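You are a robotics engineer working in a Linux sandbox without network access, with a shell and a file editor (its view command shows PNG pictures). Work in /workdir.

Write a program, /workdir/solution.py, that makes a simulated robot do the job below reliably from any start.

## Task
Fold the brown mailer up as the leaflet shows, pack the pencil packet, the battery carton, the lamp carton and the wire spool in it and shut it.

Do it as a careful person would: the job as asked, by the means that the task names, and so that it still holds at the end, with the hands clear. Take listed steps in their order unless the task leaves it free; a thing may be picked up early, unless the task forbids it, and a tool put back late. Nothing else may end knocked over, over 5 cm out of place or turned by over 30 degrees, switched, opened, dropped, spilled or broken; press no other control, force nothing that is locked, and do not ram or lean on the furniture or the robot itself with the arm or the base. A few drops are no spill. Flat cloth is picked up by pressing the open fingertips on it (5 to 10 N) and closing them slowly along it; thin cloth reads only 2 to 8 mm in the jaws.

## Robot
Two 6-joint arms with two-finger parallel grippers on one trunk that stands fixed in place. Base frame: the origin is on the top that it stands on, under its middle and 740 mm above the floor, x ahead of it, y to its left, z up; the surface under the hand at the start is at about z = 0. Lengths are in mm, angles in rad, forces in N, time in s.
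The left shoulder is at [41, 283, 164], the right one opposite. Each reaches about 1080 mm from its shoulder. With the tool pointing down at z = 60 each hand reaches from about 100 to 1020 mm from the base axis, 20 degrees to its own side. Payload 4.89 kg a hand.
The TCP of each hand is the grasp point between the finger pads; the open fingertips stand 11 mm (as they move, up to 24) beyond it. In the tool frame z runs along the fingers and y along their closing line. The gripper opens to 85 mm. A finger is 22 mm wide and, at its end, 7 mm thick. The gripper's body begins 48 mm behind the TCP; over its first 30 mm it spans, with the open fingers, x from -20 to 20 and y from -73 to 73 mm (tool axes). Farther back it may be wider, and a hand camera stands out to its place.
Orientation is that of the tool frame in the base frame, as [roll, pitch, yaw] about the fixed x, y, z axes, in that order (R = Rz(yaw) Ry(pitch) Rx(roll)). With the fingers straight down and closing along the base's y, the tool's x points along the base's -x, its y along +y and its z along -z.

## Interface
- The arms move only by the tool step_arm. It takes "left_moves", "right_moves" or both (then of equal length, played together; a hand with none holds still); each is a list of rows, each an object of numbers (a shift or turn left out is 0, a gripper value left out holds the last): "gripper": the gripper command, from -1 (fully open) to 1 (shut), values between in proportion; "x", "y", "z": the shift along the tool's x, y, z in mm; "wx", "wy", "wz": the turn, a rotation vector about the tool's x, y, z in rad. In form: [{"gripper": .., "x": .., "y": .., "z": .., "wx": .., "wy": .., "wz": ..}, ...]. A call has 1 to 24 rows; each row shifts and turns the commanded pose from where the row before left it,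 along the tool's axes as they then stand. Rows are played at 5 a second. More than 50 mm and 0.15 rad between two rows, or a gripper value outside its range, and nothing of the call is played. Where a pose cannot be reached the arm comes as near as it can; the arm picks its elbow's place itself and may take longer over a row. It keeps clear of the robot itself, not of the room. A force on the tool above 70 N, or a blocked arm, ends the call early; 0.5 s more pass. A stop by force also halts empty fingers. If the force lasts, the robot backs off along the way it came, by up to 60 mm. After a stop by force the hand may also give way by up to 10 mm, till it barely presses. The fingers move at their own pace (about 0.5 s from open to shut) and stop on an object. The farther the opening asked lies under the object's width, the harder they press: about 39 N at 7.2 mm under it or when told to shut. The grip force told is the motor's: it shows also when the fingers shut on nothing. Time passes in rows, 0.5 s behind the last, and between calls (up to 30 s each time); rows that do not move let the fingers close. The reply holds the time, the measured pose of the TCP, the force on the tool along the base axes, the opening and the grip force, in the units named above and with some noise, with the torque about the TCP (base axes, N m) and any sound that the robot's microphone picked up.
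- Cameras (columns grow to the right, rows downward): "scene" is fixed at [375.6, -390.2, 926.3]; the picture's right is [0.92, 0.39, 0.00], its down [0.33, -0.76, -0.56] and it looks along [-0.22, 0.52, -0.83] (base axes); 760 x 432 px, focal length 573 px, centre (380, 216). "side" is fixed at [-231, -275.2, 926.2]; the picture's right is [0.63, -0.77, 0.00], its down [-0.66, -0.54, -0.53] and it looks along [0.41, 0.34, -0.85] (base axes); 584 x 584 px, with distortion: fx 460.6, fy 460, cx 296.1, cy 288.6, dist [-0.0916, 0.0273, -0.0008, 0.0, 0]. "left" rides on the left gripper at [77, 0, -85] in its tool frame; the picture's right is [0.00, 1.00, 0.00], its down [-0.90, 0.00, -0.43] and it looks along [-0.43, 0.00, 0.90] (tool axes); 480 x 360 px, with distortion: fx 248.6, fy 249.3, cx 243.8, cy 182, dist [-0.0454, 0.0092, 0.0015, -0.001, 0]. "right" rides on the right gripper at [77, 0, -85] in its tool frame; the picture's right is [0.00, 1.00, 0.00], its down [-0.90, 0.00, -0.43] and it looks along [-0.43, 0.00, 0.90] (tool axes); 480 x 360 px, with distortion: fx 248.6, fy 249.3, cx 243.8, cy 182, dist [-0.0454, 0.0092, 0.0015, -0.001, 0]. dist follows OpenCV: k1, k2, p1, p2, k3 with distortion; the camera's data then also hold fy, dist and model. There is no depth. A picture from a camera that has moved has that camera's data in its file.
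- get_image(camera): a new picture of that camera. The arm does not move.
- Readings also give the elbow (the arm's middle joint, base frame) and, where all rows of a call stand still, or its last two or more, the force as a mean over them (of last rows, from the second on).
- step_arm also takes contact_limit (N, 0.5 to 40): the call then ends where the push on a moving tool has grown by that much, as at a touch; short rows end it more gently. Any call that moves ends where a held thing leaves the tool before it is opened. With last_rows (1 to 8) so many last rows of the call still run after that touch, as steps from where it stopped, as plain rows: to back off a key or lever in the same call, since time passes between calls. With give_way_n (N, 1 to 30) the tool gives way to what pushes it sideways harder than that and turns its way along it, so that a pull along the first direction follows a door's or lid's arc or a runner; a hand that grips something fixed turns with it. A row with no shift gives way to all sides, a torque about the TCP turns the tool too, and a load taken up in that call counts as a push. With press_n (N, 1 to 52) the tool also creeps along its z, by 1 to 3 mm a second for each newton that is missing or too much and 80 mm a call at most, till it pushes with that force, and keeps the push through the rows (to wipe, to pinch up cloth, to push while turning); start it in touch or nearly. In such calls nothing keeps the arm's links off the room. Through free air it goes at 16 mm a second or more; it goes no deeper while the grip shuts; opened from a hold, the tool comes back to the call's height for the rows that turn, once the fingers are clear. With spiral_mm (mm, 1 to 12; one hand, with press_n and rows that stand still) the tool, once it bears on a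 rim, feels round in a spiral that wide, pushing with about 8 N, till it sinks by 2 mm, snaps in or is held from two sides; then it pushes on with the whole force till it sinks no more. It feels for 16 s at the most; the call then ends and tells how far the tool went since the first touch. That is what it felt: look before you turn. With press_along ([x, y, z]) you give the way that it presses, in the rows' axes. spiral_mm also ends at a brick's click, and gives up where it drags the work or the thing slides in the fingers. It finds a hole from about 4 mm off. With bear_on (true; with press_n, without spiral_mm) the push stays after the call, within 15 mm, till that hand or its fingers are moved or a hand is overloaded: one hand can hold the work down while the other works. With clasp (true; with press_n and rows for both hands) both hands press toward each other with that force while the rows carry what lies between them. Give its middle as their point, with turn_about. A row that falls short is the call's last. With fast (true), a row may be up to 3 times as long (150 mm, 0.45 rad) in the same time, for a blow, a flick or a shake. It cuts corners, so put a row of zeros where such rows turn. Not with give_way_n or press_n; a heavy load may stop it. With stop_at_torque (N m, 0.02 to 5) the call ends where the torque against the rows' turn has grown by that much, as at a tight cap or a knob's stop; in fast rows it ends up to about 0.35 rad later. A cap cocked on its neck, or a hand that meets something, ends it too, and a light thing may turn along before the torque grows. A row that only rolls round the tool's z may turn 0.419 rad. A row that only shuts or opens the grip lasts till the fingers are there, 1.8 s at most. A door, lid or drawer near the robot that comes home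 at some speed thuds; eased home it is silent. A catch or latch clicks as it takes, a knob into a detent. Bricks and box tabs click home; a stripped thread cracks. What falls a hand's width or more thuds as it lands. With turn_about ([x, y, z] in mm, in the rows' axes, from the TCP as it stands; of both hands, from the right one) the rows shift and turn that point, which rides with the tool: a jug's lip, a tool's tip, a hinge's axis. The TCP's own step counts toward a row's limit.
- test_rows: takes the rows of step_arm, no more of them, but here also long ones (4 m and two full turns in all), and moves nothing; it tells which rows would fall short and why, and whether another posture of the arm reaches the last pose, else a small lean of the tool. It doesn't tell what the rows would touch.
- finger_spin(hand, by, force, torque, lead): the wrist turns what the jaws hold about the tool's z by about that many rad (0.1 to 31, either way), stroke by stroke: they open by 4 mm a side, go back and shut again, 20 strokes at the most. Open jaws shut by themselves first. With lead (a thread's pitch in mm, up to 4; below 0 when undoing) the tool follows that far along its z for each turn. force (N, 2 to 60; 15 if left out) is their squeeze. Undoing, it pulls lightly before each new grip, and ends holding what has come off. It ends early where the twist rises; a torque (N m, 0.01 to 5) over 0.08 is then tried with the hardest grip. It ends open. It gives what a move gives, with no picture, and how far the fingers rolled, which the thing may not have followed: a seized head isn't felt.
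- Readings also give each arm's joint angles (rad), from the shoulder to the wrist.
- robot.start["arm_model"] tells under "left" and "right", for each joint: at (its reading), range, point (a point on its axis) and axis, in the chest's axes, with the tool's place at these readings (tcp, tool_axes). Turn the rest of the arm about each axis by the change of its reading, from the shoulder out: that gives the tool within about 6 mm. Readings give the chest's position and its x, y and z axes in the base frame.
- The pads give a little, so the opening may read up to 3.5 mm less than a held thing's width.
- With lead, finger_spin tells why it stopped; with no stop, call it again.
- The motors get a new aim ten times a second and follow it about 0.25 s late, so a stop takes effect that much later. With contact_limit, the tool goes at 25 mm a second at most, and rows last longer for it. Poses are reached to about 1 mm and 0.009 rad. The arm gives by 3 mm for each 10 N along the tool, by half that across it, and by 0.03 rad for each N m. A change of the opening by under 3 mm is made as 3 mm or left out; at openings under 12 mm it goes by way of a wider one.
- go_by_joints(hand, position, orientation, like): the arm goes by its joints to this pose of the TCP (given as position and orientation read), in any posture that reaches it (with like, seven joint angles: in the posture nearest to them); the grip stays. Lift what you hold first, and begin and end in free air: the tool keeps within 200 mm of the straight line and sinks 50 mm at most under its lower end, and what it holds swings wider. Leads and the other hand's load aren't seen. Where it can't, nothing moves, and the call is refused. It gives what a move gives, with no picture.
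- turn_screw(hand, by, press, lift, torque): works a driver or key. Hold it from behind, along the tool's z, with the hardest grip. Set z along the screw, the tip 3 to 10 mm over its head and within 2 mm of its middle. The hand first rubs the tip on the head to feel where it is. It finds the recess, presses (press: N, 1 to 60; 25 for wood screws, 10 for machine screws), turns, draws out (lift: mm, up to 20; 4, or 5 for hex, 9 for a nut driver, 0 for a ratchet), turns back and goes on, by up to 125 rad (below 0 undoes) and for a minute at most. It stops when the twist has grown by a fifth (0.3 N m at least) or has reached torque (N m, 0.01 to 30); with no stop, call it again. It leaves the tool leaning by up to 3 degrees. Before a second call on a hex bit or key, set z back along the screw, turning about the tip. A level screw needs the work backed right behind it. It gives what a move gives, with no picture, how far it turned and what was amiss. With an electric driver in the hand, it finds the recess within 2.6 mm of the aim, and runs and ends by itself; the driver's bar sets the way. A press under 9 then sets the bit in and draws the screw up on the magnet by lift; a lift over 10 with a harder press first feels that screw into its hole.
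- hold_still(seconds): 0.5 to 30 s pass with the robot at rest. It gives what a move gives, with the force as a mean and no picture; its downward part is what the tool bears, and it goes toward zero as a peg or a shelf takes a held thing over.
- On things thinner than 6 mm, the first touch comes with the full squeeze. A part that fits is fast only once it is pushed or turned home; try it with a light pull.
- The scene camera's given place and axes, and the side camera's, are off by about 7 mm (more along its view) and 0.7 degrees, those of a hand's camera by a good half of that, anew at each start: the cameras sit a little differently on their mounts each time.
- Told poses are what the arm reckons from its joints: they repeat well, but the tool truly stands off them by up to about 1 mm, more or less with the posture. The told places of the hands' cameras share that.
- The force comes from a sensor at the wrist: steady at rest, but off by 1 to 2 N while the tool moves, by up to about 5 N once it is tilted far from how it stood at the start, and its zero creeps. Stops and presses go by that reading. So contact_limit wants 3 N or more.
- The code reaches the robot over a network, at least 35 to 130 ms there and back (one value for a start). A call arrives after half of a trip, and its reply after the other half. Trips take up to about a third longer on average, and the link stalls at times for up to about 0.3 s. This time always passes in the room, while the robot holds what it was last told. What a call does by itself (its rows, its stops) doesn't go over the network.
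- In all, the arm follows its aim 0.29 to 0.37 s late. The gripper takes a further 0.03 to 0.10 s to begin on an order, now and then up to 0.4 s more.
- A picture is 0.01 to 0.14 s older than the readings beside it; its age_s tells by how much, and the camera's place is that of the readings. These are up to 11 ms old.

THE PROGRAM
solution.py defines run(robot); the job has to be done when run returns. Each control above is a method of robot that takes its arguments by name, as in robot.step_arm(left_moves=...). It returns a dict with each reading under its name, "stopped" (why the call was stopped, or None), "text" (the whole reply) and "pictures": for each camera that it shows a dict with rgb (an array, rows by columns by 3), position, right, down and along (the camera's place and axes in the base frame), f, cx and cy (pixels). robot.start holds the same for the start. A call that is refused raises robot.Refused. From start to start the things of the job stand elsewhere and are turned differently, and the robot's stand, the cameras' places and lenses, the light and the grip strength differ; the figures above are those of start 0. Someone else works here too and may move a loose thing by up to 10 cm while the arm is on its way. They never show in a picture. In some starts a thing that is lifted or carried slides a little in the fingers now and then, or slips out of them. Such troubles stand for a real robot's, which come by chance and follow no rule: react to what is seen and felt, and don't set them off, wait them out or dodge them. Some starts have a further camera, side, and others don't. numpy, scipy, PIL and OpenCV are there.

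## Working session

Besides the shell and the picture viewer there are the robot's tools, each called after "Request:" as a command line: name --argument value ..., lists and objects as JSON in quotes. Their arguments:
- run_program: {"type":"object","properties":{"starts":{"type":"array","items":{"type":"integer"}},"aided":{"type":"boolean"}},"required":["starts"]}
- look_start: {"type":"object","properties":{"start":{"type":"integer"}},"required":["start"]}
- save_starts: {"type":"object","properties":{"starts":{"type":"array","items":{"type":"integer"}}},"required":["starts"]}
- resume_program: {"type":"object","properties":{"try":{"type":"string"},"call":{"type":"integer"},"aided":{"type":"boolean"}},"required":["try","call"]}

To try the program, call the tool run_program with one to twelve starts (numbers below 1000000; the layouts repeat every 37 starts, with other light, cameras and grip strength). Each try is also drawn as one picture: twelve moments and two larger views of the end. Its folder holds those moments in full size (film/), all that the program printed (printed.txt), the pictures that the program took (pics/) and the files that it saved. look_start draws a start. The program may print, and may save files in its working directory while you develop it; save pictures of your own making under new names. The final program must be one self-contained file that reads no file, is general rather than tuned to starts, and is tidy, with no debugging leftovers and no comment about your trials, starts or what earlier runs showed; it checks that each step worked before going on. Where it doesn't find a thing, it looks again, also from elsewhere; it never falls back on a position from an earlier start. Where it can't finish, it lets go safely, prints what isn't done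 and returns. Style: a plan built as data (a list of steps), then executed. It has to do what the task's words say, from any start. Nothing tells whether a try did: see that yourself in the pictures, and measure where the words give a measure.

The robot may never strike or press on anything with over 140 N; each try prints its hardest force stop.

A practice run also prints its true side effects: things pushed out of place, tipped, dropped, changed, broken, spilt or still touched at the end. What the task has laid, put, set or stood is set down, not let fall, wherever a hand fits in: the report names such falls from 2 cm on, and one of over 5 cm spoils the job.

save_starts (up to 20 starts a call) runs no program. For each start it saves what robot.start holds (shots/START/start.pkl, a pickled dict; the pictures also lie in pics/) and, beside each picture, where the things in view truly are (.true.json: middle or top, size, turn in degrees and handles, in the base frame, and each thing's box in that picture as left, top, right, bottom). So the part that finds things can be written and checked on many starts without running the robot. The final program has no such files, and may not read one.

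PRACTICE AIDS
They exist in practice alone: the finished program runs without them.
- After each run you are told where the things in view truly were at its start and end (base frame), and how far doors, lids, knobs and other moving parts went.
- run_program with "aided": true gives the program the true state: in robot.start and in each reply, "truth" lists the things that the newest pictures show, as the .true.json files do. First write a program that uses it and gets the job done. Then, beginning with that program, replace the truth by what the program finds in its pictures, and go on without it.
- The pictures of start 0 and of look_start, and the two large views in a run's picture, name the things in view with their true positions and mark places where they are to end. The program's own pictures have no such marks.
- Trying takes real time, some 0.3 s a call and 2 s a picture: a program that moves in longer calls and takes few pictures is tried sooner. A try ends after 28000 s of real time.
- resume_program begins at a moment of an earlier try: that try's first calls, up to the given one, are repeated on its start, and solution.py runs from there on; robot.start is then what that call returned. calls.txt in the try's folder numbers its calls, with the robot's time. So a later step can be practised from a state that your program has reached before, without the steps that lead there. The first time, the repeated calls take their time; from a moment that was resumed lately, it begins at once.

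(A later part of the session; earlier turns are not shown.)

```bash
cd /workdir; cat dev/steps.py
```

```text
# ---------------------------------------------------------------- folding

FINGER = 11.0           # half the width of a finger
FLAT_PLACE = Place(115, 196, -12)
BACK_PLACE = Place(185, 194, -14)
WALL_PLACE = Place(263, 194, -14)
PACK_PLACE = Place(245, 62, -18)
SHUT_PLACE = Place(270, 105, -6)
SIDE = {'left': 1, 'right': -1}


job_note = lambda text: None


def other(hand):
    return 'right' if hand == 'left' else 'left'


def by_edge(pose, side=1):
    """Shift a pose so that the fingertips' edge away from the camera (-1) or toward it (1) is at its point."""
    return np.r_[pose[:3] - side * FINGER * attitude(pose)[:, 0], pose[3:]]


def resting(pose):
    """Raise a leaning pose so that the lowest corner of the shut fingertips is at its height."""
    axes = attitude(pose)
    return raised(pose, pose[2] + FINGER * abs(axes[2, 0]) + 7.5 * abs(axes[2, 1]))


def rub_up(hands, hand, crease, length, yaw, force, first, top):
    """Lift a flat flap by rubbing a fingertip up its edge; crease.u points out along the flap.

    A first short stroke leaves the edge standing off the table, so that the finger has a safe hold for the
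    second. Gives how much farther out than expected the edge was felt."""
    def finger(out, z):
        return crease.at(FINGER + out, 0, z, yaw)

    def push():
        return (hands.force(hand) - zero)[:2] @ crease.axes[:, 0]

    hands.travel(80, **{hand: finger(length + 6, 20)})
    zero = hands.force(hand)
    shift, rest = 0.0, 0
    for _ in range(5):
        reach = length + shift + (5 if rest else 6)
        hands.move(step=8, **{hand: [finger(reach, hands.pose[hand][2]), finger(reach, 4), finger(reach, 1.5 if rest else -1)]})
        low = hands.measured(hand)[2]
        while push() < force - 1:
            reach -= min(2.0, (force - push()) / 4)
            if reach < length - 14:
                raise Trouble('the edge of the card was not felt')
            hands.move(step=3, **{hand: [finger(reach, low - 0.1)]})
        if not rest:
            shift = crease.local(hands.measured(hand))[0] - FINGER - length
        job_note('bite %.1f shift %.1f' % (length + shift - reach, shift))
        radius = (reach - shift) / unit(rest)[0]
        angles = np.arange(rest + 5, (top if rest else first) + 1, 5)
        hands.move(step=length / 10, **{hand: [finger(*radius * unit(a) + (shift, low - radius * unit(rest)[1])) for a in angles]})
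        job_note('rubbed')
        if push() < 1.5:
            force += 1
        elif rest:
            return shift
        else:
            rest = 5
    raise Trouble('the flap kept slipping off the finger')


def push_over(length, top):
    """(distance from the crease, height) of a fingertip that slips behind a lifted flap and pushes it over."""
    radius = 0.73 * length
    arc = [radius * unit(angle) + 1.5 * unit(angle - 90) + (0, 1.5) for angle in np.linspace(90, top, int(top - 80) // 10 + 1)]
    return [(0.33 * length, radius + 1), (0.13 * length, radius)] + arc


def slide_blank(job):
    """Draw the flat blank to where both hands reach its tuck flap, clear of the leaflet and the tray."""
    hands = job.hands
    for _ in range(5):
        box = job.box
        goal = np.array([357 - 0.4 * max(box.angle, 0) - 291 * unit(box.angle)[0], 200 - 0.6 * box.angle])
        shift = goal - box.xy
        if abs(shift[0]) < 9 and abs(shift[1]) < 16:
            return
        spots = [box.at(u, v, 20, 45 - box.angle) for u, v in ((160, -55), (160, 0), (160, 55), (192, -113), (192, 113), (205, 0))]
        start = min(spots, key=lambda spot: np.linalg.norm(spot[:2] + shift / 2 - (250, 100)))
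        hands.travel(120, right=start)
        start[2] = hands.press('right', 12)
        hands.move(step=15, right=[start + np.r_[shift * 1.2, np.zeros(5)]])
        hands.lift('right', 30)
        job.note('dragged %s' % shift.round())
        job.survey()
    raise Trouble('the blank could not be drawn into place')


def lift_flap(job):
    hands, box = job.hands, job.box
    v = np.clip(-20 - 1.2 * box.angle, -40, 10)
    hands.travel(60, right=resting(box.at(156, v, 30, 90, (-17, -20))))
    hands.press('right')
    box = job.box = box.shifted(rub_up(hands, 'left', box.shifted(237, v), 54, 0, 10, 25, 55), 0)
    job.note('flap lifted')
    crease = box.shifted(237 + FINGER, v)
    hands.move(step=12, left=[crease.at(d, np.interp(d, [-10, 30], [25, 0]), z) for d, z in push_over(54, 110)])
    job.note('flap pushed')
    hands.move(step=15, left=[crease.at(30, 25, 45), crease.at(30, 25, 75)])


def stand_back(job):
    """Take the blank by its tuck flap, draw it into place, and break the creases of the lid and the back wall."""
    hands = job.hands

    def holding(wall, lid, gap=0.0, drawn=6, place=None):
        u, z = (59.3, 1.5) + 63.1 * unit(wall) + 114.6 * unit(lid)
        return backed((place or job.box).at(u, 35, z, -90, (0.25 * wall, 0), gap), drawn)

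    def draw(goal, lid, holder, force):
        hands.lift('right', 25)
        hands.move(step=15, left=[holding(0, lid, place=job.box.toward(goal, share)) for share in np.linspace(0.2, 1, 5)],
                   right=np.linspace(hands.pose['right'], resting(holder), 6)[1:])
        job.box = goal
        hands.press('right', force)
        job.note('placed')

    hands.travel(75, left=job.box.at(245, 35, 7, -90, gap=70))
    hands.move(step=4, left=[holding(0, 0, gap) for gap in (30, 18)])
    hands.grip('left', 1.5, 6)
    job.note('flap gripped')
    draw(FLAT_PLACE, 0, FLAT_PLACE.at(80, -55, 25, 30, (-6, -15)), 14)
    hands.move(step=15, left=[holding(0, lid) for lid in np.linspace(7.5, 90, 12)])
    job.note('lid up')
    hands.move(step=15, left=[holding(0, lid) for lid in (80, 70, 60, 55)])
    draw(BACK_PLACE, 55, BACK_PLACE.at(-15, -45, 25, 20, (-19, 0)), 30)
    way = np.linspace((0, 55), (82, 112), 10)
    hands.move(step=15, left=[holding(*angles) for angles in way[1:]])
    job.note('cranked')
    hands.move(step=15, left=[holding(*angles) for angles in np.linspace(way[-1], (36, 74), 6)[1:]])
    job.note('back')
    hands.set_gap('left', 24)
    hands.move(left=[holding(36, 74, 24, 30), holding(36, 76, 24, 70)])
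    job.note('let go')


def push_back_wall(job):
    """Push the lid upright from behind, slide down it, and press the back wall over; the right hand stays the lid."""
    hands, box = job.hands, job.box

    def behind(angle, reach, lean, yaw=-140):
        along, normal = np.insert(unit(angle), 1, 0), np.insert(unit(angle - 90), 1, 0)
        return against(box, (59.3, 35, 1.5) + reach * along, normal, yaw, (lean, 0), 0)

    directions = np.cumsum([job.folds[name] for name in ('back wall', 'lid', 'tuck flap')])
    u, z = (59.3, 1.5) + sum(length * unit(angle) for length, angle in zip((63.1, 114.6, 54), directions))
    rising = [box.at(u + 30, 35, z - 24, -110, (0, 0)), box.at(118, 35, 186, -125, (14, 0)), box.at(100, 35, 180, -140, (28, 0))]
    hands.move(left=[raised(rising[0], z + 30)])
    hands.move(step=20, left=rising)
    job.note('upright')
    hands.move(step=15, left=[box.at(u, 35, z, -135, (lean, 0)) for u, z, lean in ((107, 110, 30), (118, 65, 27), (121, 36, 24))])
    job.note('slid down')
    way = [behind(angle, 50, *np.linspace((24, -135), (32, -150), 5)[min(index, 4)]) for index, angle in enumerate(np.linspace(56, 164, 12))]
    hands.move(step=10, left=way)
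    job.note('wall pushed')
    hands.move(step=12, left=way[-2:2:-1])
    hands.move(step=12, left=[behind(78, 75, 34), behind(66, 120, 30), behind(62, 170, 18), behind(60, 225, 0), behind(62, 270, 0)])
    job.note('wall left')


def shove_box(job):
    """Push the box out to where both hands reach its walls, with the open fingers at the foot of the back wall."""
    hands, box = job.hands, job.box

    def pushing(place, u):
        return place.at(u, -12, 7, 0, (-6, 0), 70)

    hands.lift('right', 15)
    hands.move(right=[box.at(10, -40, 15, 0, (-6, 0), 30), pushing(box, 36)])
    hands.move(left=[TABLE.at(390, 210, 285, -90)])
    hands.move(step=15, right=[pushing(box.toward(WALL_PLACE.shifted(1, 5), share), 47) for share in np.linspace(0, 1, 5)])
    box = job.box = WALL_PLACE
    hands.move(right=[pushing(box, 20)])
    hands.move(left=[TABLE.at(350, 320, 255, -60)])
    job.note('shoved')


def raise_front_wall(job):
    hands, box = job.hands, job.box
    hands.move(right=[box.at(-90, -110, 80, 90), box.at(-120, -90, 80, 180)])
    hands.travel(250, left=box.at(17, 13, 25, -12, (4, 10)))
    hands.press('left', 36, 8 * box.axes[:, 0])
    job.note('held')
    box = job.box = box.shifted(-rub_up(hands, 'right', box.shifted(-59, -55, 180), 60.5, 0, 13, 25, 55), 0)
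    way = []
    for d, z in push_over(60.5, 166):
        share = np.interp(d, [-10, 30], [1, 0])
        way.append(box.at(-59 - FINGER - d, -55 - 15 * share, z + 2 * share, 180, (0, -18 * share)))
    hands.move(step=10, right=way)
    job.note('wall pushed')
    hands.move(step=12, right=way[-2:1:-1])
    hands.move(step=3, right=[way[1], way[0]])
    hands.move(right=[way[0] + [-10, -20, 40, 0, 0, 0, 0]])
    job.note('wall left')


def hold_floor(job, hand):
    """Stand the shut fingers on the floor of the box, on their own side, and press."""
    hands = job.hands
    hands.travel(95, **{hand: job.box.at(2, 48 if hand == 'left' else -142, 25)})
    hands.press(hand, 30)


def backed(pose, distance):
    """The pose drawn back along the fingers."""
    return np.r_[pose[:3] - distance * attitude(pose)[:, 2], pose[3:]]


def against(box, point, normal, yaw, lean, overlap=30.0, gap=0.0):
    """Pose of fingers that touch a panel at a point; normal points from the panel to them.

    Open fingers touch it with the one that stands nearer to the front of the box."""
    pose = box.at(*point, yaw, lean, gap)
    normal = np.r_[box.axes @ normal[:2], normal[2]]
    axes = attitude(pose)
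    x, y, z = axes.T @ normal
    pose[:3] += normal * (1.5 + FINGER * abs(x) + (3.75 if gap else 7.5) * abs(y) + overlap * max(z, 0))
    if gap:
        pose[:3] += (gap / 2 + 3.75) * axes[:, 1] * np.sign(axes[:2, 1] @ box.axes[:, 0])
    return pose


# Yaw, lean (along u, outward) and opening of the hand that folds an ear: as it starts, and from half way on.
EAR_ATTITUDES = {('right', -1): ((90, -4, 5, 0), (0, 0, 14, 0)), ('right', 1): ((90, -10, 32, 0), (0, 0, 12, 0)),
                 ('left', -1): ((90, 22, 0, 52), (90, 17, 4, 28)), ('left', 1): ((90, -12, 32, 0), (0, 0, 4, 0))}


def fold_ear(job, hand, end):
    """Push an ear round its upright crease till it nearly lies on its wall; end is -1 in front, 1 at the back."""
    hands, box, side = job.hands, job.box, SIDE[hand]
    first, last = np.array(EAR_ATTITUDES[hand, end]) * (-side, 1, side, 1)
    up, inward, out = np.array([[end * 0.34, 0, 0.94], [-end * 0.94, 0, 0.34], [0, side, 0]])

    def finger(angle, reach=42):
        along, normal = unit(angle) @ [out, inward], unit(angle - 90) @ [out, inward]
        point = (end * 59, side * 94.5, 1.5) + np.interp(angle, [0, 60, 100, 140], [40, 24, 16, 9]) * up + reach * along
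        yaw, *lean, gap = first + np.interp(angle, [10, 80], [0, 1]) * (last - first)
        return against(box, point, normal, yaw, lean, 16, gap)

    start = finger(-26) + np.r_[box.axes[:, 0] * (-3 if first[3] else 11 * end), 4 * (end < 0), np.zeros(4)]
    beside = start + np.r_[(28 if end > 0 else 0) * box.axes @ out[:2], np.zeros(5)]
    hands.lift(hand, 110)
    hands.travel(110, **{hand: backed(beside, 70) if end > 0 else raised(start, 70)})
    hands.move(step=15, **{hand: [beside, start]})
    hands.move(step=15, **{hand: [finger(angle) for angle in np.linspace(-5, 162, 11)]})
    job.note('ear pushed')
    hands.move(step=15, **{hand: [finger(angle) for angle in (145, 128, 110, 90, 68)] + [backed(finger(60), 80)]})
    job.note('ear left')


def rolling(box, side, outer, inner, reach, lean, gap=None, yaw=0):
    """Pose with the inner fingertip on the inner wall, so far from its crease, for these directions of both walls."""
    point = 62.8 * unit(outer) + 7.5 * unit(outer + 12) + reach * unit(inner) + 1.5 * unit(inner - 90) + (0, 1.5)
    point += np.interp(inner, [140, 165], [np.interp(yaw, [0, 45], [7.5, FINGER]), 0]) * unit(-lean)
    gap = (1.5 - point[0]) / unit(lean)[0] if gap is None else gap
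    d, z = point + gap / 2 * unit(-lean)
    return box.at(0, side * (98.2 + d), z, -side * yaw, (0, side * lean), gap)


def raise_side(job, hand):
    hands, box, side = job.hands, job.box, SIDE[hand]
    shift = rub_up(hands, hand, box.shifted(0, side * 168.5, side * 90), 60, -180 * side, 8, 40, 50)
    box = job.box = box.shifted(0, side * shift)
    job.note('side lifted %.1f' % shift)
    way = [(0, 56, 47, 14, 0, 90), (0, 60, 42, 22, 0, 90), (0, 64, 36, 28, 0, 90), (0, 68, 26, 28, 0, 90), (15, 83, 25, 28, 0, 90), (30, 98, 24, 28, 0, 90),
           (42, 110, 24, 28, 0, 45), (55, 121, 24, 28, 0), (70, 138, 29, 28, 40), (82, 154, 33, 28, 42), (90, 170, 33, 27), (90, 190, 34, 20)]
    for point in way:
        if hands.move(step=10, **{hand: [rolling(box, side, *point)]}): raise Trouble('jam')
        pass


def square_walls(job):
    """Draw the two left ears together with the open fingertips, which stands both walls upright, and bear on them."""
    hands, box = job.hands, job.box

    def tips(gap, sunk):
        return box.at(0, 104, np.interp(gap, [23, 46, 67, 85], [53.5, 61, 65, 67]) - sunk, -90, (0, -8), gap)

    hands.move(left=[raised(hands.pose['left'], 90), tips(OPEN, -25)])
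    hands.move(step=5, left=[tips(OPEN, -5), tips(OPEN, 5)])
    hands.move(left=[tips(gap, 5.5) for gap in np.linspace(80, 25, 12)])
    ease_walls(job, 1.0)


def ease_walls(job, slack):
    """Press the left ears down to the floor, then let them rise so that the side wall fits between the walls."""
    hands = job.hands
    hands.move(step=3, left=[raised(hands.pose['left'], 44.0)])
    job.note('drawn %.1f' % hands.measured('left')[2])
    hands.move(step=3, left=[raised(hands.pose['left'], hands.measured('left')[2] + slack)])
    hands.pressing.add('left')


def sink_side(job, hand):
    """Swing the inner wall down, squeeze it so that its tabs slide to their slots, and draw it down into them."""
    hands, box, side = job.hands, job.box, SIDE[hand]
    clicks = hands.clicks
    hands.move(step=10, **{hand: [rolling(box, side, 90, *point) for point in ((205, 40, 14), (218, 45, 8), (230, 49, 3), (240, 52, 0))]})
    job.note('swung')
    for push, slack in ((15, 2.2), (19, 0.0), (23, 1.2), (28, 1.0)):
        for gap, middle in ((31, 84.2), (26, 86.5), (21, 88), (17, 90), (0, 94.5), (14, 95)):
            hands.move(step=10, **{hand: [box.at(0, side * middle, 16, gap=gap)]})
        gap = max(0.0, 11.5 - 7.2 * push / hands.strength[hand])
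        hands.set_gap(hand, gap)
        job.note('pinched')
        hands.move(step=3, **{hand: [box.at(0, side * 95, 2, gap=gap)]})
        job.note('dragged down')
        hands.move(step=3, **{hand: [box.at(0, side * 95, 7, gap=gap)]})
        if hands.clicks > clicks:
            return
        hands.set_gap(hand, 16)
        hands.move(step=5, **{hand: [box.at(0, side * 87, 8, gap=31)]})
        if hand == 'right':
            ease_walls(job, slack)
    raise Trouble(f'the tabs of the {hand} side did not click')


def click_side(job, hand):
    """Let go of the finished side wall and press its tabs right home."""
    hands, box, side = job.hands, job.box, SIDE[hand]
    hands.set_gap(hand, 16)
    hands.move(step=8, **{hand: [box.at(0, side * 89, 15, gap=32)]})
    job.note('opened')
    if hand == 'right':
        hands.lift('left', 100)
    hands.lift(hand, 80)
    hands.move(**{hand: [box.at(0, side * 87, 80)]})
    hands.move(step=3, **{hand: [box.at(0, side * 87, 55)]})
    job.note('pressed')
    hands.lift(hand, 80)


def carry_box(job, place):
    hands, box = job.hands, job.box
    hands.move(right=[box.at(0, -94.5, 80, gap=36)])
    hands.move(step=20, right=[box.at(0, -94.5, 32, gap=36)])
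    hands.grip('right', 6, 13)
    job.note('gripped')
    hands.move(step=15, right=[box.toward(place, share).at(0, -94.5, 32.5) for share in np.linspace(0, 1, 5)])
    job.box = place
    hands.move(step=3, right=[place.at(0, -94.5, 25)])
    hands.pressing.add('right')
    job.note('moved')


def flatten_ear(job, end):
    """Press a left ear flat on its upright wall, so that it springs back no farther than square."""
    hands, box = job.hands, job.box

    def finger(angle):
        axes = np.array([[0, 1, 0], [-end, 0, 0]])
        point = (end * 59, 94.5, 24) + 42 * unit(angle) @ axes
        return against(box, point, unit(angle - 90) @ axes, 0, (-18 * end, 4), 0)

    hands.travel(90, left=finger(40))
    hands.move(step=15, left=[finger(angle) for angle in np.linspace(60, 176, 8)])
    job.note('ear pushed')
    hands.move(step=15, left=[finger(angle) for angle in (150, 128, 110, 90, 68)] + [raised(finger(60), 90)])
    job.note('ear left')


ITEMS = {'pencil packet': (94, 32, 17), 'lamp carton': (60, 36, 18), 'battery carton': (53, 30, 19), 'wire spool': (40, 40, 19)}


def pack(job, name, u, v, tilt, more=0, turned=0):
    hands, box = job.hands, job.box
    width = ITEMS[name][1]
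    item = job.find(name)

    def holding(place, z, gap=0.0):
        return resting(place.at(0, 0, z, 0, (-tilt - more * (place is item), 0), gap))

    hands.travel(110, left=holding(item, 60, width + 12))
    item = job.find(name)
    hands.move(left=[holding(item, 60, width + 12)])
    hands.move(step=15, left=[holding(item, 8, width + 12)])
    hands.grip('left', width - 4, width + 3)
    job.note('gripped ' + name)
    hands.carrying = True
    hands.lift('left', 110)
    hands.move(left=[holding(box.shifted(-60, v - 40), 110), holding(box.shifted(u, v, turned), 85)])
    job.shot('left', 'held'); job.note('over')
    hands.move(step=20, left=[holding(box.shifted(u, v, turned), 14)])
    hands.move(step=3, touch=4, left=[holding(box.shifted(u, v, turned), 3)])
    job.note('down %.1f' % hands.pose['left'][2])
    hands.carrying = False
    hands.move(left=[np.r_[hands.pose['left'][:6], width + 9]])
    hands.lift('left', 90)
    job.shot('left', 'laid')
    hands.move(left=[TABLE.at(150, -90, 150, -70, gap=OPEN)])


def spread(job):
    """Push the two packed things apart with the backs of the fingers."""
    hands, box = job.hands, job.box

    def between(z, gap):
        return box.at(14, -1, z, 0, (-7, 0), gap)

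    hands.move(left=[between(90, 0)])
    hands.move(step=15, left=[between(14, 0)])
    hands.move(left=[between(14, gap) for gap in (20, 40, 64)])
    job.note('spread')
    hands.move(left=[between(14, 50)])
    hands.lift('left', 90)


HINGE = np.array([61.0, 64.6])      # the lid's crease on the upright back wall
LID = 114.6


def hold_lid(job, hand):
    """Slip the fingers down over the tuck flap and take the lid by its end, upright."""
    hands, box, side = job.hands, job.box, SIDE[hand]

    def over(u, z, gap):
        return box.at(u, side * 58, z, -90 * side, (0, 8 * side), gap)

    top = HINGE[1] + LID
    hands.travel(top + 70, **{hand: over(82, top + 70, OPEN)})
    hands.move(step=15, **{hand: [over(82, top + 25, OPEN)]})
    hands.move(step=5, **{hand: [over(72, top + 20, 45), over(HINGE[0], top + 15, 16)]})
    hands.move(step=6, **{hand: [over(HINGE[0], top - 11, 16)]})
    hands.grip(hand, 1.5, 6)
    hands.move(step=2, **{hand: [over(HINGE[0], top - 14, 0)]})
    job.note('lid held')


def fold_wing(job, hand):
    """Push a wing of the upright lid round its crease and press it flat on the lid."""
    hands, box, side = job.hands, job.box, SIDE[hand]
    axes = np.array([[0, side, 0], [-1, 0, 0]])

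    def finger(angle):
        point = (HINGE[0], side * 87, HINGE[1] + 68) + 41 * unit(angle) @ axes
        lean = (np.interp(angle, [30, 120], [0, -18]), side * np.interp(angle, [60, 150], [20, 12]))
        return against(box, point, unit(angle - 90) @ axes, 0, lean, 18)

    hands.travel(190, **{hand: finger(-28)})
    hands.move(step=15, **{hand: [finger(angle) for angle in np.linspace(-8, 178, 12)]})
    job.note('wing pushed')
    hands.move(step=15, **{hand: [finger(angle) for angle in (150, 128, 110, 90, 72)] + [box.at(45, side * 135, 150, 0, (0, side * 8))]})
    hands.move(**{hand: [box.at(62, side * 120, 215), box.at(70, side * 105, 250)]})
    job.note('wing left')


def leave_lid(job, hand):
    hands = job.hands
    hands.move(**{hand: [np.r_[hands.pose[hand][:6], 50]]})
    hands.lift(hand, 250)


def flap_point(lid, flap, reach):
    """(u, z) of a point on the tuck flap, for these directions of the lid and the flap."""
    return HINGE + LID * unit(lid) + reach * unit(flap)


def steady_box(job):
    """Bear on the outer edge of the left wall, clear of the lid's way."""
    hands, box = job.hands, job.box
    hands.travel(110, left=box.at(-10, 102, 80, -90, (0, 24)))
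    hands.move(step=3, left=[box.at(-10, 102, 58, -90, (0, 24))])
    hands.pressing.add('left')
    job.note('steadied')


def bend_flap(job):
    """With the right fingers on the tuck flap alone, tip the lid back and the flap forward."""
    hands, box = job.hands, job.box

    def holding(lid, flap, gap=0.0, reach=26):
        u, z = flap_point(lid, flap, reach)
        return box.at(u, -40, z, 90, (90 - flap, 0), gap)

    hands.move(right=[np.r_[hands.pose['right'][:6], 16]])
    hands.move(step=10, right=[holding(90, 90, 16)])
    hands.grip('right', 1.5, 6)
    job.note('flap held')
    steady_box(job)
    hands.move(step=14, right=[holding(90 - 62 * share, 90 + 56 * share) for share in np.linspace(0.125, 1, 8)])
    job.note('flap bent')
    hands.move(step=14, right=[holding(lid, flap) for lid, flap in ((45, 140), (60, 135), (75, 135))])
    hands.move(right=[holding(75, 135, 40)])
    hands.move(right=[holding(75, 135, 40, 85)])
    job.note('flap left')


def closing(box, lid, bend, reach, lean):
    """Pose with one fingertip on the outside of the bent tuck flap and the other behind or on the lid."""
    point = flap_point(lid, lid + bend, reach) + 1.5 * unit(lid + bend - 90)
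    across = unit(-lean)
    slope = across @ unit(lid - 90)
    gap = min(62.0, (1.5 - (point - HINGE) @ unit(lid - 90)) / max(slope, 0.01))
    u, z = point + gap / 2 * across
    return box.at(u, -25, z, 90, (lean, 0), gap)


def shut_lid(job):
    hands, box = job.hands, job.box
    way = [(62, 50, 40, 10), (80, 60, 40, 10), (95, 66, 40, 10), (108, 76, 40, 8), (118, 90, 39, 4), (126, 102, 37, -2), (135, 110, 35, -8), (145, 112, 33, -14), (153, 112, 31, -18), (159, 111, 29, -20)]
    first = closing(box, *way[0]) + np.r_[box.axes @ (28, 0), np.zeros(5)]
    hands.travel(255, right=first)
    for point in way:
        hands.move(step=10, right=[closing(box, *point)])


def seat_lid(job):
    """Press the lid home with the rear fingertip, then with the shut fingers behind its front edge."""
    hands, box = job.hands, job.box

    def on_lid(lid, along, lean, gap):
        u, z = HINGE + along * unit(lid) + 1.5 * unit(lid - 90) - gap / 2 * unit(-lean)
        return box.at(u, -25, z, 90, (lean, 0), gap)

    for point in ((162, 78, -20, 46), (165, 80, -14, 52), (170, 84, -7, 58), (175, 88, 0, 62), (178, 88, 0, 62), (181, 88, 0, 62)):
        hands.move(step=8, right=[on_lid(*point)])
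    hands.lift('right', 90)
    job.note('off')


PARK = {'left': TABLE.at(400, 400, 288), 'right': TABLE.at(400, -120, 288)}
VIEWS = {'left': [TABLE.at(230, 200, 280, 0, (15, 0), OPEN), TABLE.at(230, 110, 260, -90, gap=OPEN), TABLE.at(250, 170, 250, -165, (-10, 0), OPEN)],
         'right': [TABLE.at(240, 130, 250, 170, (-10, 0), OPEN), TABLE.at(230, 190, 260, 90, gap=OPEN), TABLE.at(215, 150, 280, 0, (15, 0), OPEN)]}


def come_out(job):
    """Bring the hands over the leaflet and out from under the shelf."""
    hands = job.hands
    hands.move(**{hand: [raised(hands.pose[hand], 288)] for hand in HANDS})
    hands.move(left=[TABLE.at(400, 260, 288)], right=[PARK['right']])
    hands.try_grip()


def calibrate(job):
    hands = job.hands
    for hand in HANDS:
        for view in VIEWS[hand]:
            hands.move(**{hand: [view]})
            job.shot(hand, 'cal')
        if hand == 'left':
            hands.move(left=[TABLE.at(340, 260, 288, -60), PARK['left']])


def whole(job, first=0):
    hands = job.hands

    def front():
        job.look('right', 'back'); raise_front_wall(job); job.look('right', 'front')

    def right_ears():
        hold_floor(job, 'left'); fold_ear(job, 'right', -1); fold_ear(job, 'right', 1); job.look('right', 'rears')

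    def left_ears():
        hands.travel(120, left=job.box.at(0, 90, 120)); hold_floor(job, 'right'); job.look('left', 'rears'); fold_ear(job, 'left', -1); fold_ear(job, 'left', 1); job.look('left', 'ears')

    def right_side():
        hands.lift('right', 60); hold_floor(job, 'left'); job.look('right', 'ears'); raise_side(job, 'right'); square_walls(job); sink_side(job, 'right'); click_side(job, 'right'); job.look('left', 'right')

    def carry():
        carry_box(job, PACK_PLACE); job.look('left', 'carried'); flatten_ear(job, -1); flatten_ear(job, 1); job.look('left', 'flat')

    def left_side():
        raise_side(job, 'left'); sink_side(job, 'left'); click_side(job, 'left'); job.look('left', 'tray')

    def ready():
        box = job.box
        hands.move(left=[TABLE.at(330, 330, 200, -45)])
        hands.move(step=3, right=[raised(hands.pose['right'], 32.5)])
        hands.move(step=15, right=[box.toward(SHUT_PLACE, s).at(0, -94.5, 32.5) for s in (.25, .5, .75, 1)])
        hands.move(right=[np.r_[hands.pose['right'][:6], 24]]); hands.lift('right', 90); box = job.box = SHUT_PLACE
        hands.move(right=[box.at(0, -180, 130), TABLE.at(360, -130, 230, -60), TABLE.at(440, -50, 290, -60)])
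        job.look('left', 'ready'); hands.move(left=[job.box.at(-80, 0, 130)])

    def packing():
        pack(job, 'pencil packet', 8, 31, 0); pack(job, 'battery carton', 24, -33, 9); spread(job); job.items()
        pack(job, 'lamp carton', 25, 9, 9); pack(job, 'wire spool', -25, -27, -14, -6, 8); job.look('left', 'packed'); job.items()
        hands.move(left=[job.box.at(0, 150, 250, -45)], right=[job.box.at(90, -170, 220, 0)])

    def wings():
        hold_lid(job, 'left'); fold_wing(job, 'right'); leave_lid(job, 'left'); hands.move(left=[job.box.at(60, 170, 250, 0)]); job.look('left', 'wing')
        hands.move(left=[job.box.at(70, 170, 200, 0)]); hold_lid(job, 'right'); fold_wing(job, 'left'); hands.move(left=[job.box.at(40, 170, 220, 0)]); job.look('left', 'wings'); job.items()

    def shut():
        bend_flap(job); shut_lid(job); seat_lid(job); box = job.box
        hands.move(right=[box.at(-42, -25, 80, 90)]); hands.move(step=3, right=[box.at(-42, -25, 60.5, 90)]); job.note('pressed'); hands.lift('right', 100)
        hands.lift('left', 100); hands.move(right=[box.at(60, -150, 150, 0)]); job.look('left', 'shut')

    plan = [('start', lambda: (come_out(job), calibrate(job))), ('slide', lambda: slide_blank(job)), ('flap', lambda: lift_flap(job)), ('lid', lambda: stand_back(job)), ('back', lambda: (job.look_from('left', TABLE.at(345, 205, 262, -90), 'plate'), push_back_wall(job))), ('shove', lambda: shove_box(job)),
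            ('front', front), ('rears', right_ears), ('ears', left_ears), ('right', right_side), ('carry', carry), ('left', left_side), ('ready', ready), ('packed', packing), ('wings', wings), ('shut', shut)]
    names = [n for n, _ in plan]
    for name, step in plan[names.index(first) + 1 if first else 0:]:
        step(); job.note('== ' + name); job.check(name)
```

```bash
cd /workdir; cat dev/devjob.py; cat dev/mk; cat dev/T; cat dev/cam.py; cat dev/mont.py; ls runs | tail -50
```

```text
np.set_printoptions(suppress=True, linewidth=200)


class Counter:
    def __init__(self, robot): self._r = robot; self.calls = 0; self.start = robot.start; self.Refused = robot.Refused
    def __getattr__(self, name):
        f = getattr(self._r, name)
        def call(*a, **k):
            self.calls += name != 'report'
            return f(*a, **k)
        return call


class DevJob:
    hide = True
    def check(self, name):
        st = dict(calls=self.robot.calls, pose={h: p.tolist() for h, p in self.hands.pose.items()}, box=[*self.box.xy.tolist(), self.box.angle], strength=self.hands.strength)
        if self.out: open(name + '.state', 'w').write(repr(st)); self.log('CHECK', name, 'call', self.robot.calls)
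    def resume(self, st):
        self.robot.calls = st['calls']; self.hands.pose = {h: np.array(p) for h, p in st['pose'].items()}; self.box = Place(*st['box']); self.hands.strength = st.get('strength', dict(left=17, right=17))
    def __init__(self, robot, out=None):
        robot = Counter(robot); globals()['job_note'] = self.note
        self.robot = robot; self.hands = Hands(robot); self.out = out; self.box = None; self.marks = []; self.folds = {'back wall': 0, 'lid': 0, 'tuck flap': 0}
        self.verbose = False; inner = self.hands.move
        def move(*a, **k):
            before = {t['name']: t for t in self.hands.reading.get('truth', [])}
            try: return inner(*a, **k)
            finally:
                for t in self.hands.reading.get('truth', []):
                    b = before.get(t['name'])
                    if b and (t['name'] in ITEMS and not self.hands.carrying or t['name'] in ('brown mailer', 'goods tray', 'mailer leaflet')) and np.linalg.norm(np.subtract(t['centre'], b['centre'])) > 12 and min(self.hands.pose[h][2] for h in k if h in HANDS) > 34:
                        self.log('JUMP', self.robot.calls, t['name'], b['centre'], b['yaw'], t['centre'], t['yaw'], {h: self.hands.pose[h][:3].round() for h in k if h in HANDS})
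                if self.verbose:
                    H = self.hands
                    self.note('   ' + ' '.join('%s%s%s w%.1f' % (h[0], np.round(H.pose[h][:3], 1), np.round(H.measured(h)[:3] - H.pose[h][:3], 1), H.opening(h)) for h in HANDS if h in k or np.linalg.norm(H.force(h)) > 4) + ' ' + (H.reading['stopped'] or '')[:self.verbose])
        self.hands.move = move
    def log(self, *a):
        print(*a, file=self.out, flush=True)
    def true_box(self):
        t = [t for t in self.hands.reading['truth'] if t['name'] == 'brown mailer'][0]
        return Place(*t['centre'][:2], wrap(t['yaw'] + 90))
    def find(self, name):
        if self.hands.pose['left'][1] > -60: self.hands.move(left=[TABLE.at(150, -90, 150, -70, gap=OPEN)])
        T = [t for t in self.shot('left', 'item')['truth'] if t['name'] == name] or [t for t in self.pic('side')['truth'] if t['name'] == name]
        t = T[0]
        return Place(*t['centre'][:2], -90 + wrap(t['yaw'] + 90, 180) if 'spool' not in name else 20)
    def shot(self, hand, tag):
        r = self.pic(hand, '%03d_%s_%s' % (self.robot.calls, hand[0], tag) if self.out else None)
        self.truth_of(r)
        return r
    def truth_of(self, r):
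        if any(t['name'] == 'brown mailer' for t in r['truth']): self.box = self.true_box()
        self.folds.update({t['name'][13:]: t['now'] for t in r['truth'] if 'now' in t})
    def look_from(self, hand, pose, tag):
        self.hands.move(**{hand: [pose]}); self.shot(hand, tag); self.note('look ' + tag)
    def survey(self):
        self.hands.move(right=[VIEWS['right'][-1]]); self.shot('right', 'survey')
    def look(self, hand, tag):
        self.hands.travel(110, **{hand: self.box.at(8, SIDE[hand] * 145, 170, 0, (4, 0))})
        was = self.box; self.shot(hand, tag); self.note('look %s off %s %.0f' % (tag, np.round(was.local(self.box.xy)), self.box.angle - was.angle))
    def items(self):
        self.log('   ', *['%s%s z%d a%d' % (t['name'][:3], np.round(self.true_box().local(t['centre'])).astype(int), t['centre'][2], round(wrap(t['yaw'] - self.box.angle, 180))) for t in sorted(self.hands.reading['truth'], key=lambda t: t['name']) if t['name'] in ITEMS])
    def note(self, text=''):
        r = self.hands.reading; T = {t['name']: t for t in r.get('truth', [])}; m = T.get('brown mailer'); self.marks.append(r['clock'])
        ang = ' '.join('%s=%.0f' % (''.join(w[0] for w in n.split()[2:]), t['now']) for n, t in T.items() if 'now' in t and 'mailer' in n and abs(t['now']) > 0.5 and not (self.hide and ('wall' in n or 'ear' in n) and abs(t['now'] - 90) < 6.5))
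        where = '(%.0f %.0f %.0f|%.0f t%.0f)' % (*m['centre'], wrap(m['yaw'] + 90), m.get('tilt', 0)) if m else ''
        f = ' '.join('%s%s' % (h[0].upper(), np.round(self.hands.force(h)).astype(int)) + ('w%.1f/%.0f' % (self.hands.opening(h), r[h + '_finger_force']) if 1 < self.hands.opening(h) and r[h + '_finger_force'] > 3 else '') for h in HANDS)
        snd = [l for l in self.hands.heard.split('\n') if any(w in l.lower() for w in ('sound', 'click', 'heard', 'thud'))]; self.hands.heard = ''
        self.log('%.1f' % r['clock'], text, where, ang, f, snd or '', self.robot.report() if self.out is None else '')
    def pic(self, cam, name=None):
        import pickle
        r = self.robot.get_image(camera=cam)
        if name:
            pickle.dump(dict(r, pose=dict(self.hands.pose), reading={k: v for k, v in self.hands.reading.items() if k not in ('pictures', 'truth')}, guess=self.box and (*self.box.xy, self.box.angle)), open(name + '.pkl', 'wb'))
        if 'truth' in r: self.hands.reading['truth'] = r['truth']
        return r
    def walls(self, t, cams=('side', 'scene', 'right')):
        T = {}
        for c in cams:
            try: T.update({x['name'][13:]: x['now'] for x in self.pic(c)['truth'] if 'now' in x})
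            except self.robot.Refused: pass
        h = self.hands
        self.log('%.1f' % h.reading['clock'], t, np.round(self.box.local(self.true_box().xy)), *[T.get(k) for k in ('front wall', 'back wall', 'right outer wall', 'right wall top', 'right inner wall')], 'z%.1f' % h.measured('left')[2], h.force('left').round(), h.force('right').round(), h.opening('right'), h.clicks)
#!/bin/bash
# usage: mk [run-number state-name] < body of run()
cd /workdir/dev; { cat motion.py steps.py devjob.py; echo; echo; echo 'def run(robot):'; echo "    job = DevJob(robot, open('log.txt', 'w')); hands = job.hands"
if [ -n "$1" ]; then echo "    job.resume($(cat ../runs/$1*/$2.state))"; fi
echo '    try:'; sed 's/^/        /'; echo '    except Trouble as e:'; echo "        job.log('TROUBLE', e, [l[:260] for l in hands.reading['text'].split('\\n') if not l.startswith(('left_','right_','chest','clock'))][:3]); job.note('trouble')"; } > ../solution.py
#!/bin/bash
# T [n] : compact log of the newest run(s)
for d in /workdir/runs/$(ls /workdir/runs | tail -1 | cut -c1-3)*; do echo "== $(basename $d)"; grep -v "CHECK\|==" $d/log.txt | grep "${2:-.}" | tail -${1:-30} | sed 's/  */ /g; s/ t0)/)/; s/\[ /[/g' | cut -c1-${3:-170}; done
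import numpy as np, cv2, pickle
def project(c,P):
    P=np.asarray(P,float)-c['position']; z=P@c['along']; x=P@c['right']/z; y=P@c['down']/z
    if 'dist' in c:
        k1,k2,p1,p2,k3=c['dist']; r=x*x+y*y; g=1+r*(k1+r*(k2+r*k3))
        x,y=x*g+2*p1*x*y+p2*(r+2*x*x), y*g+p1*(r+2*y*y)+2*p2*x*y
    return np.stack([c['cx']+c['f']*x,c['cy']+c.get('fy',c['f'])*y],-1),z
def ortho(c,o,psi,u0,u1,v0,v1,s=2,z=3):
    U,V=np.meshgrid(np.arange(u1,u0,-1/s),np.arange(v1,v0,-1/s),indexing='ij')
    P=np.stack([o[0]+U*np.cos(psi)-V*np.sin(psi),o[1]+U*np.sin(psi)+V*np.cos(psi),0*U+z],-1)
    px,d=project(c,P); px=px.astype(np.float32)
    return cv2.remap(c['rgb'],px[...,0],px[...,1],cv2.INTER_CUBIC),px,d
import sys,pickle,cv2,numpy as np
fs=sys.argv[2:]; cols=int(sys.argv[1]); ims=[]
for f in fs:
    r=pickle.load(open(f,'rb')); c=list(r['pictures'].values())[0]; im=c['rgb'][:,:,::-1].copy(); im=im if im.shape[:2]==(360,480) else im[36:396,140:620].copy() if im.shape[0]==432 else cv2.resize(im,(480,360)); cv2.putText(im,f.split('runs/')[-1][4:-4],(3,14),0,.45,(0,0,255)); ims.append(im)
while len(ims)%cols: ims.append(ims[0]*0)
cv2.imwrite('/workdir/tmp/a.png',np.vstack([np.hstack(ims[i:i+cols]) for i in range(0,len(ims),cols)]))
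052_start2
053_start2
054_start2
055_start2
056_start2
057_start2
058_start2
059_start2
060_start2
061_start0
061_start1
061_start19
061_start4
062_start4
063_start0
063_start19
063_start4
064_start4
065_start4
066_start4
067_start4
068_start4
069_start4
070_start4
071_start4
072_start4
073_start4
074_start4
075_start4
076_start4
077_start4
078_start4
079_start0
079_start1
079_start3
079_start9
080_start0
081_start0
081_start12
081_start15
081_start3
081_start8
082_start3
083_start3
084_start13
084_start15
084_start3
084_start6
085_start6
086_start6
```

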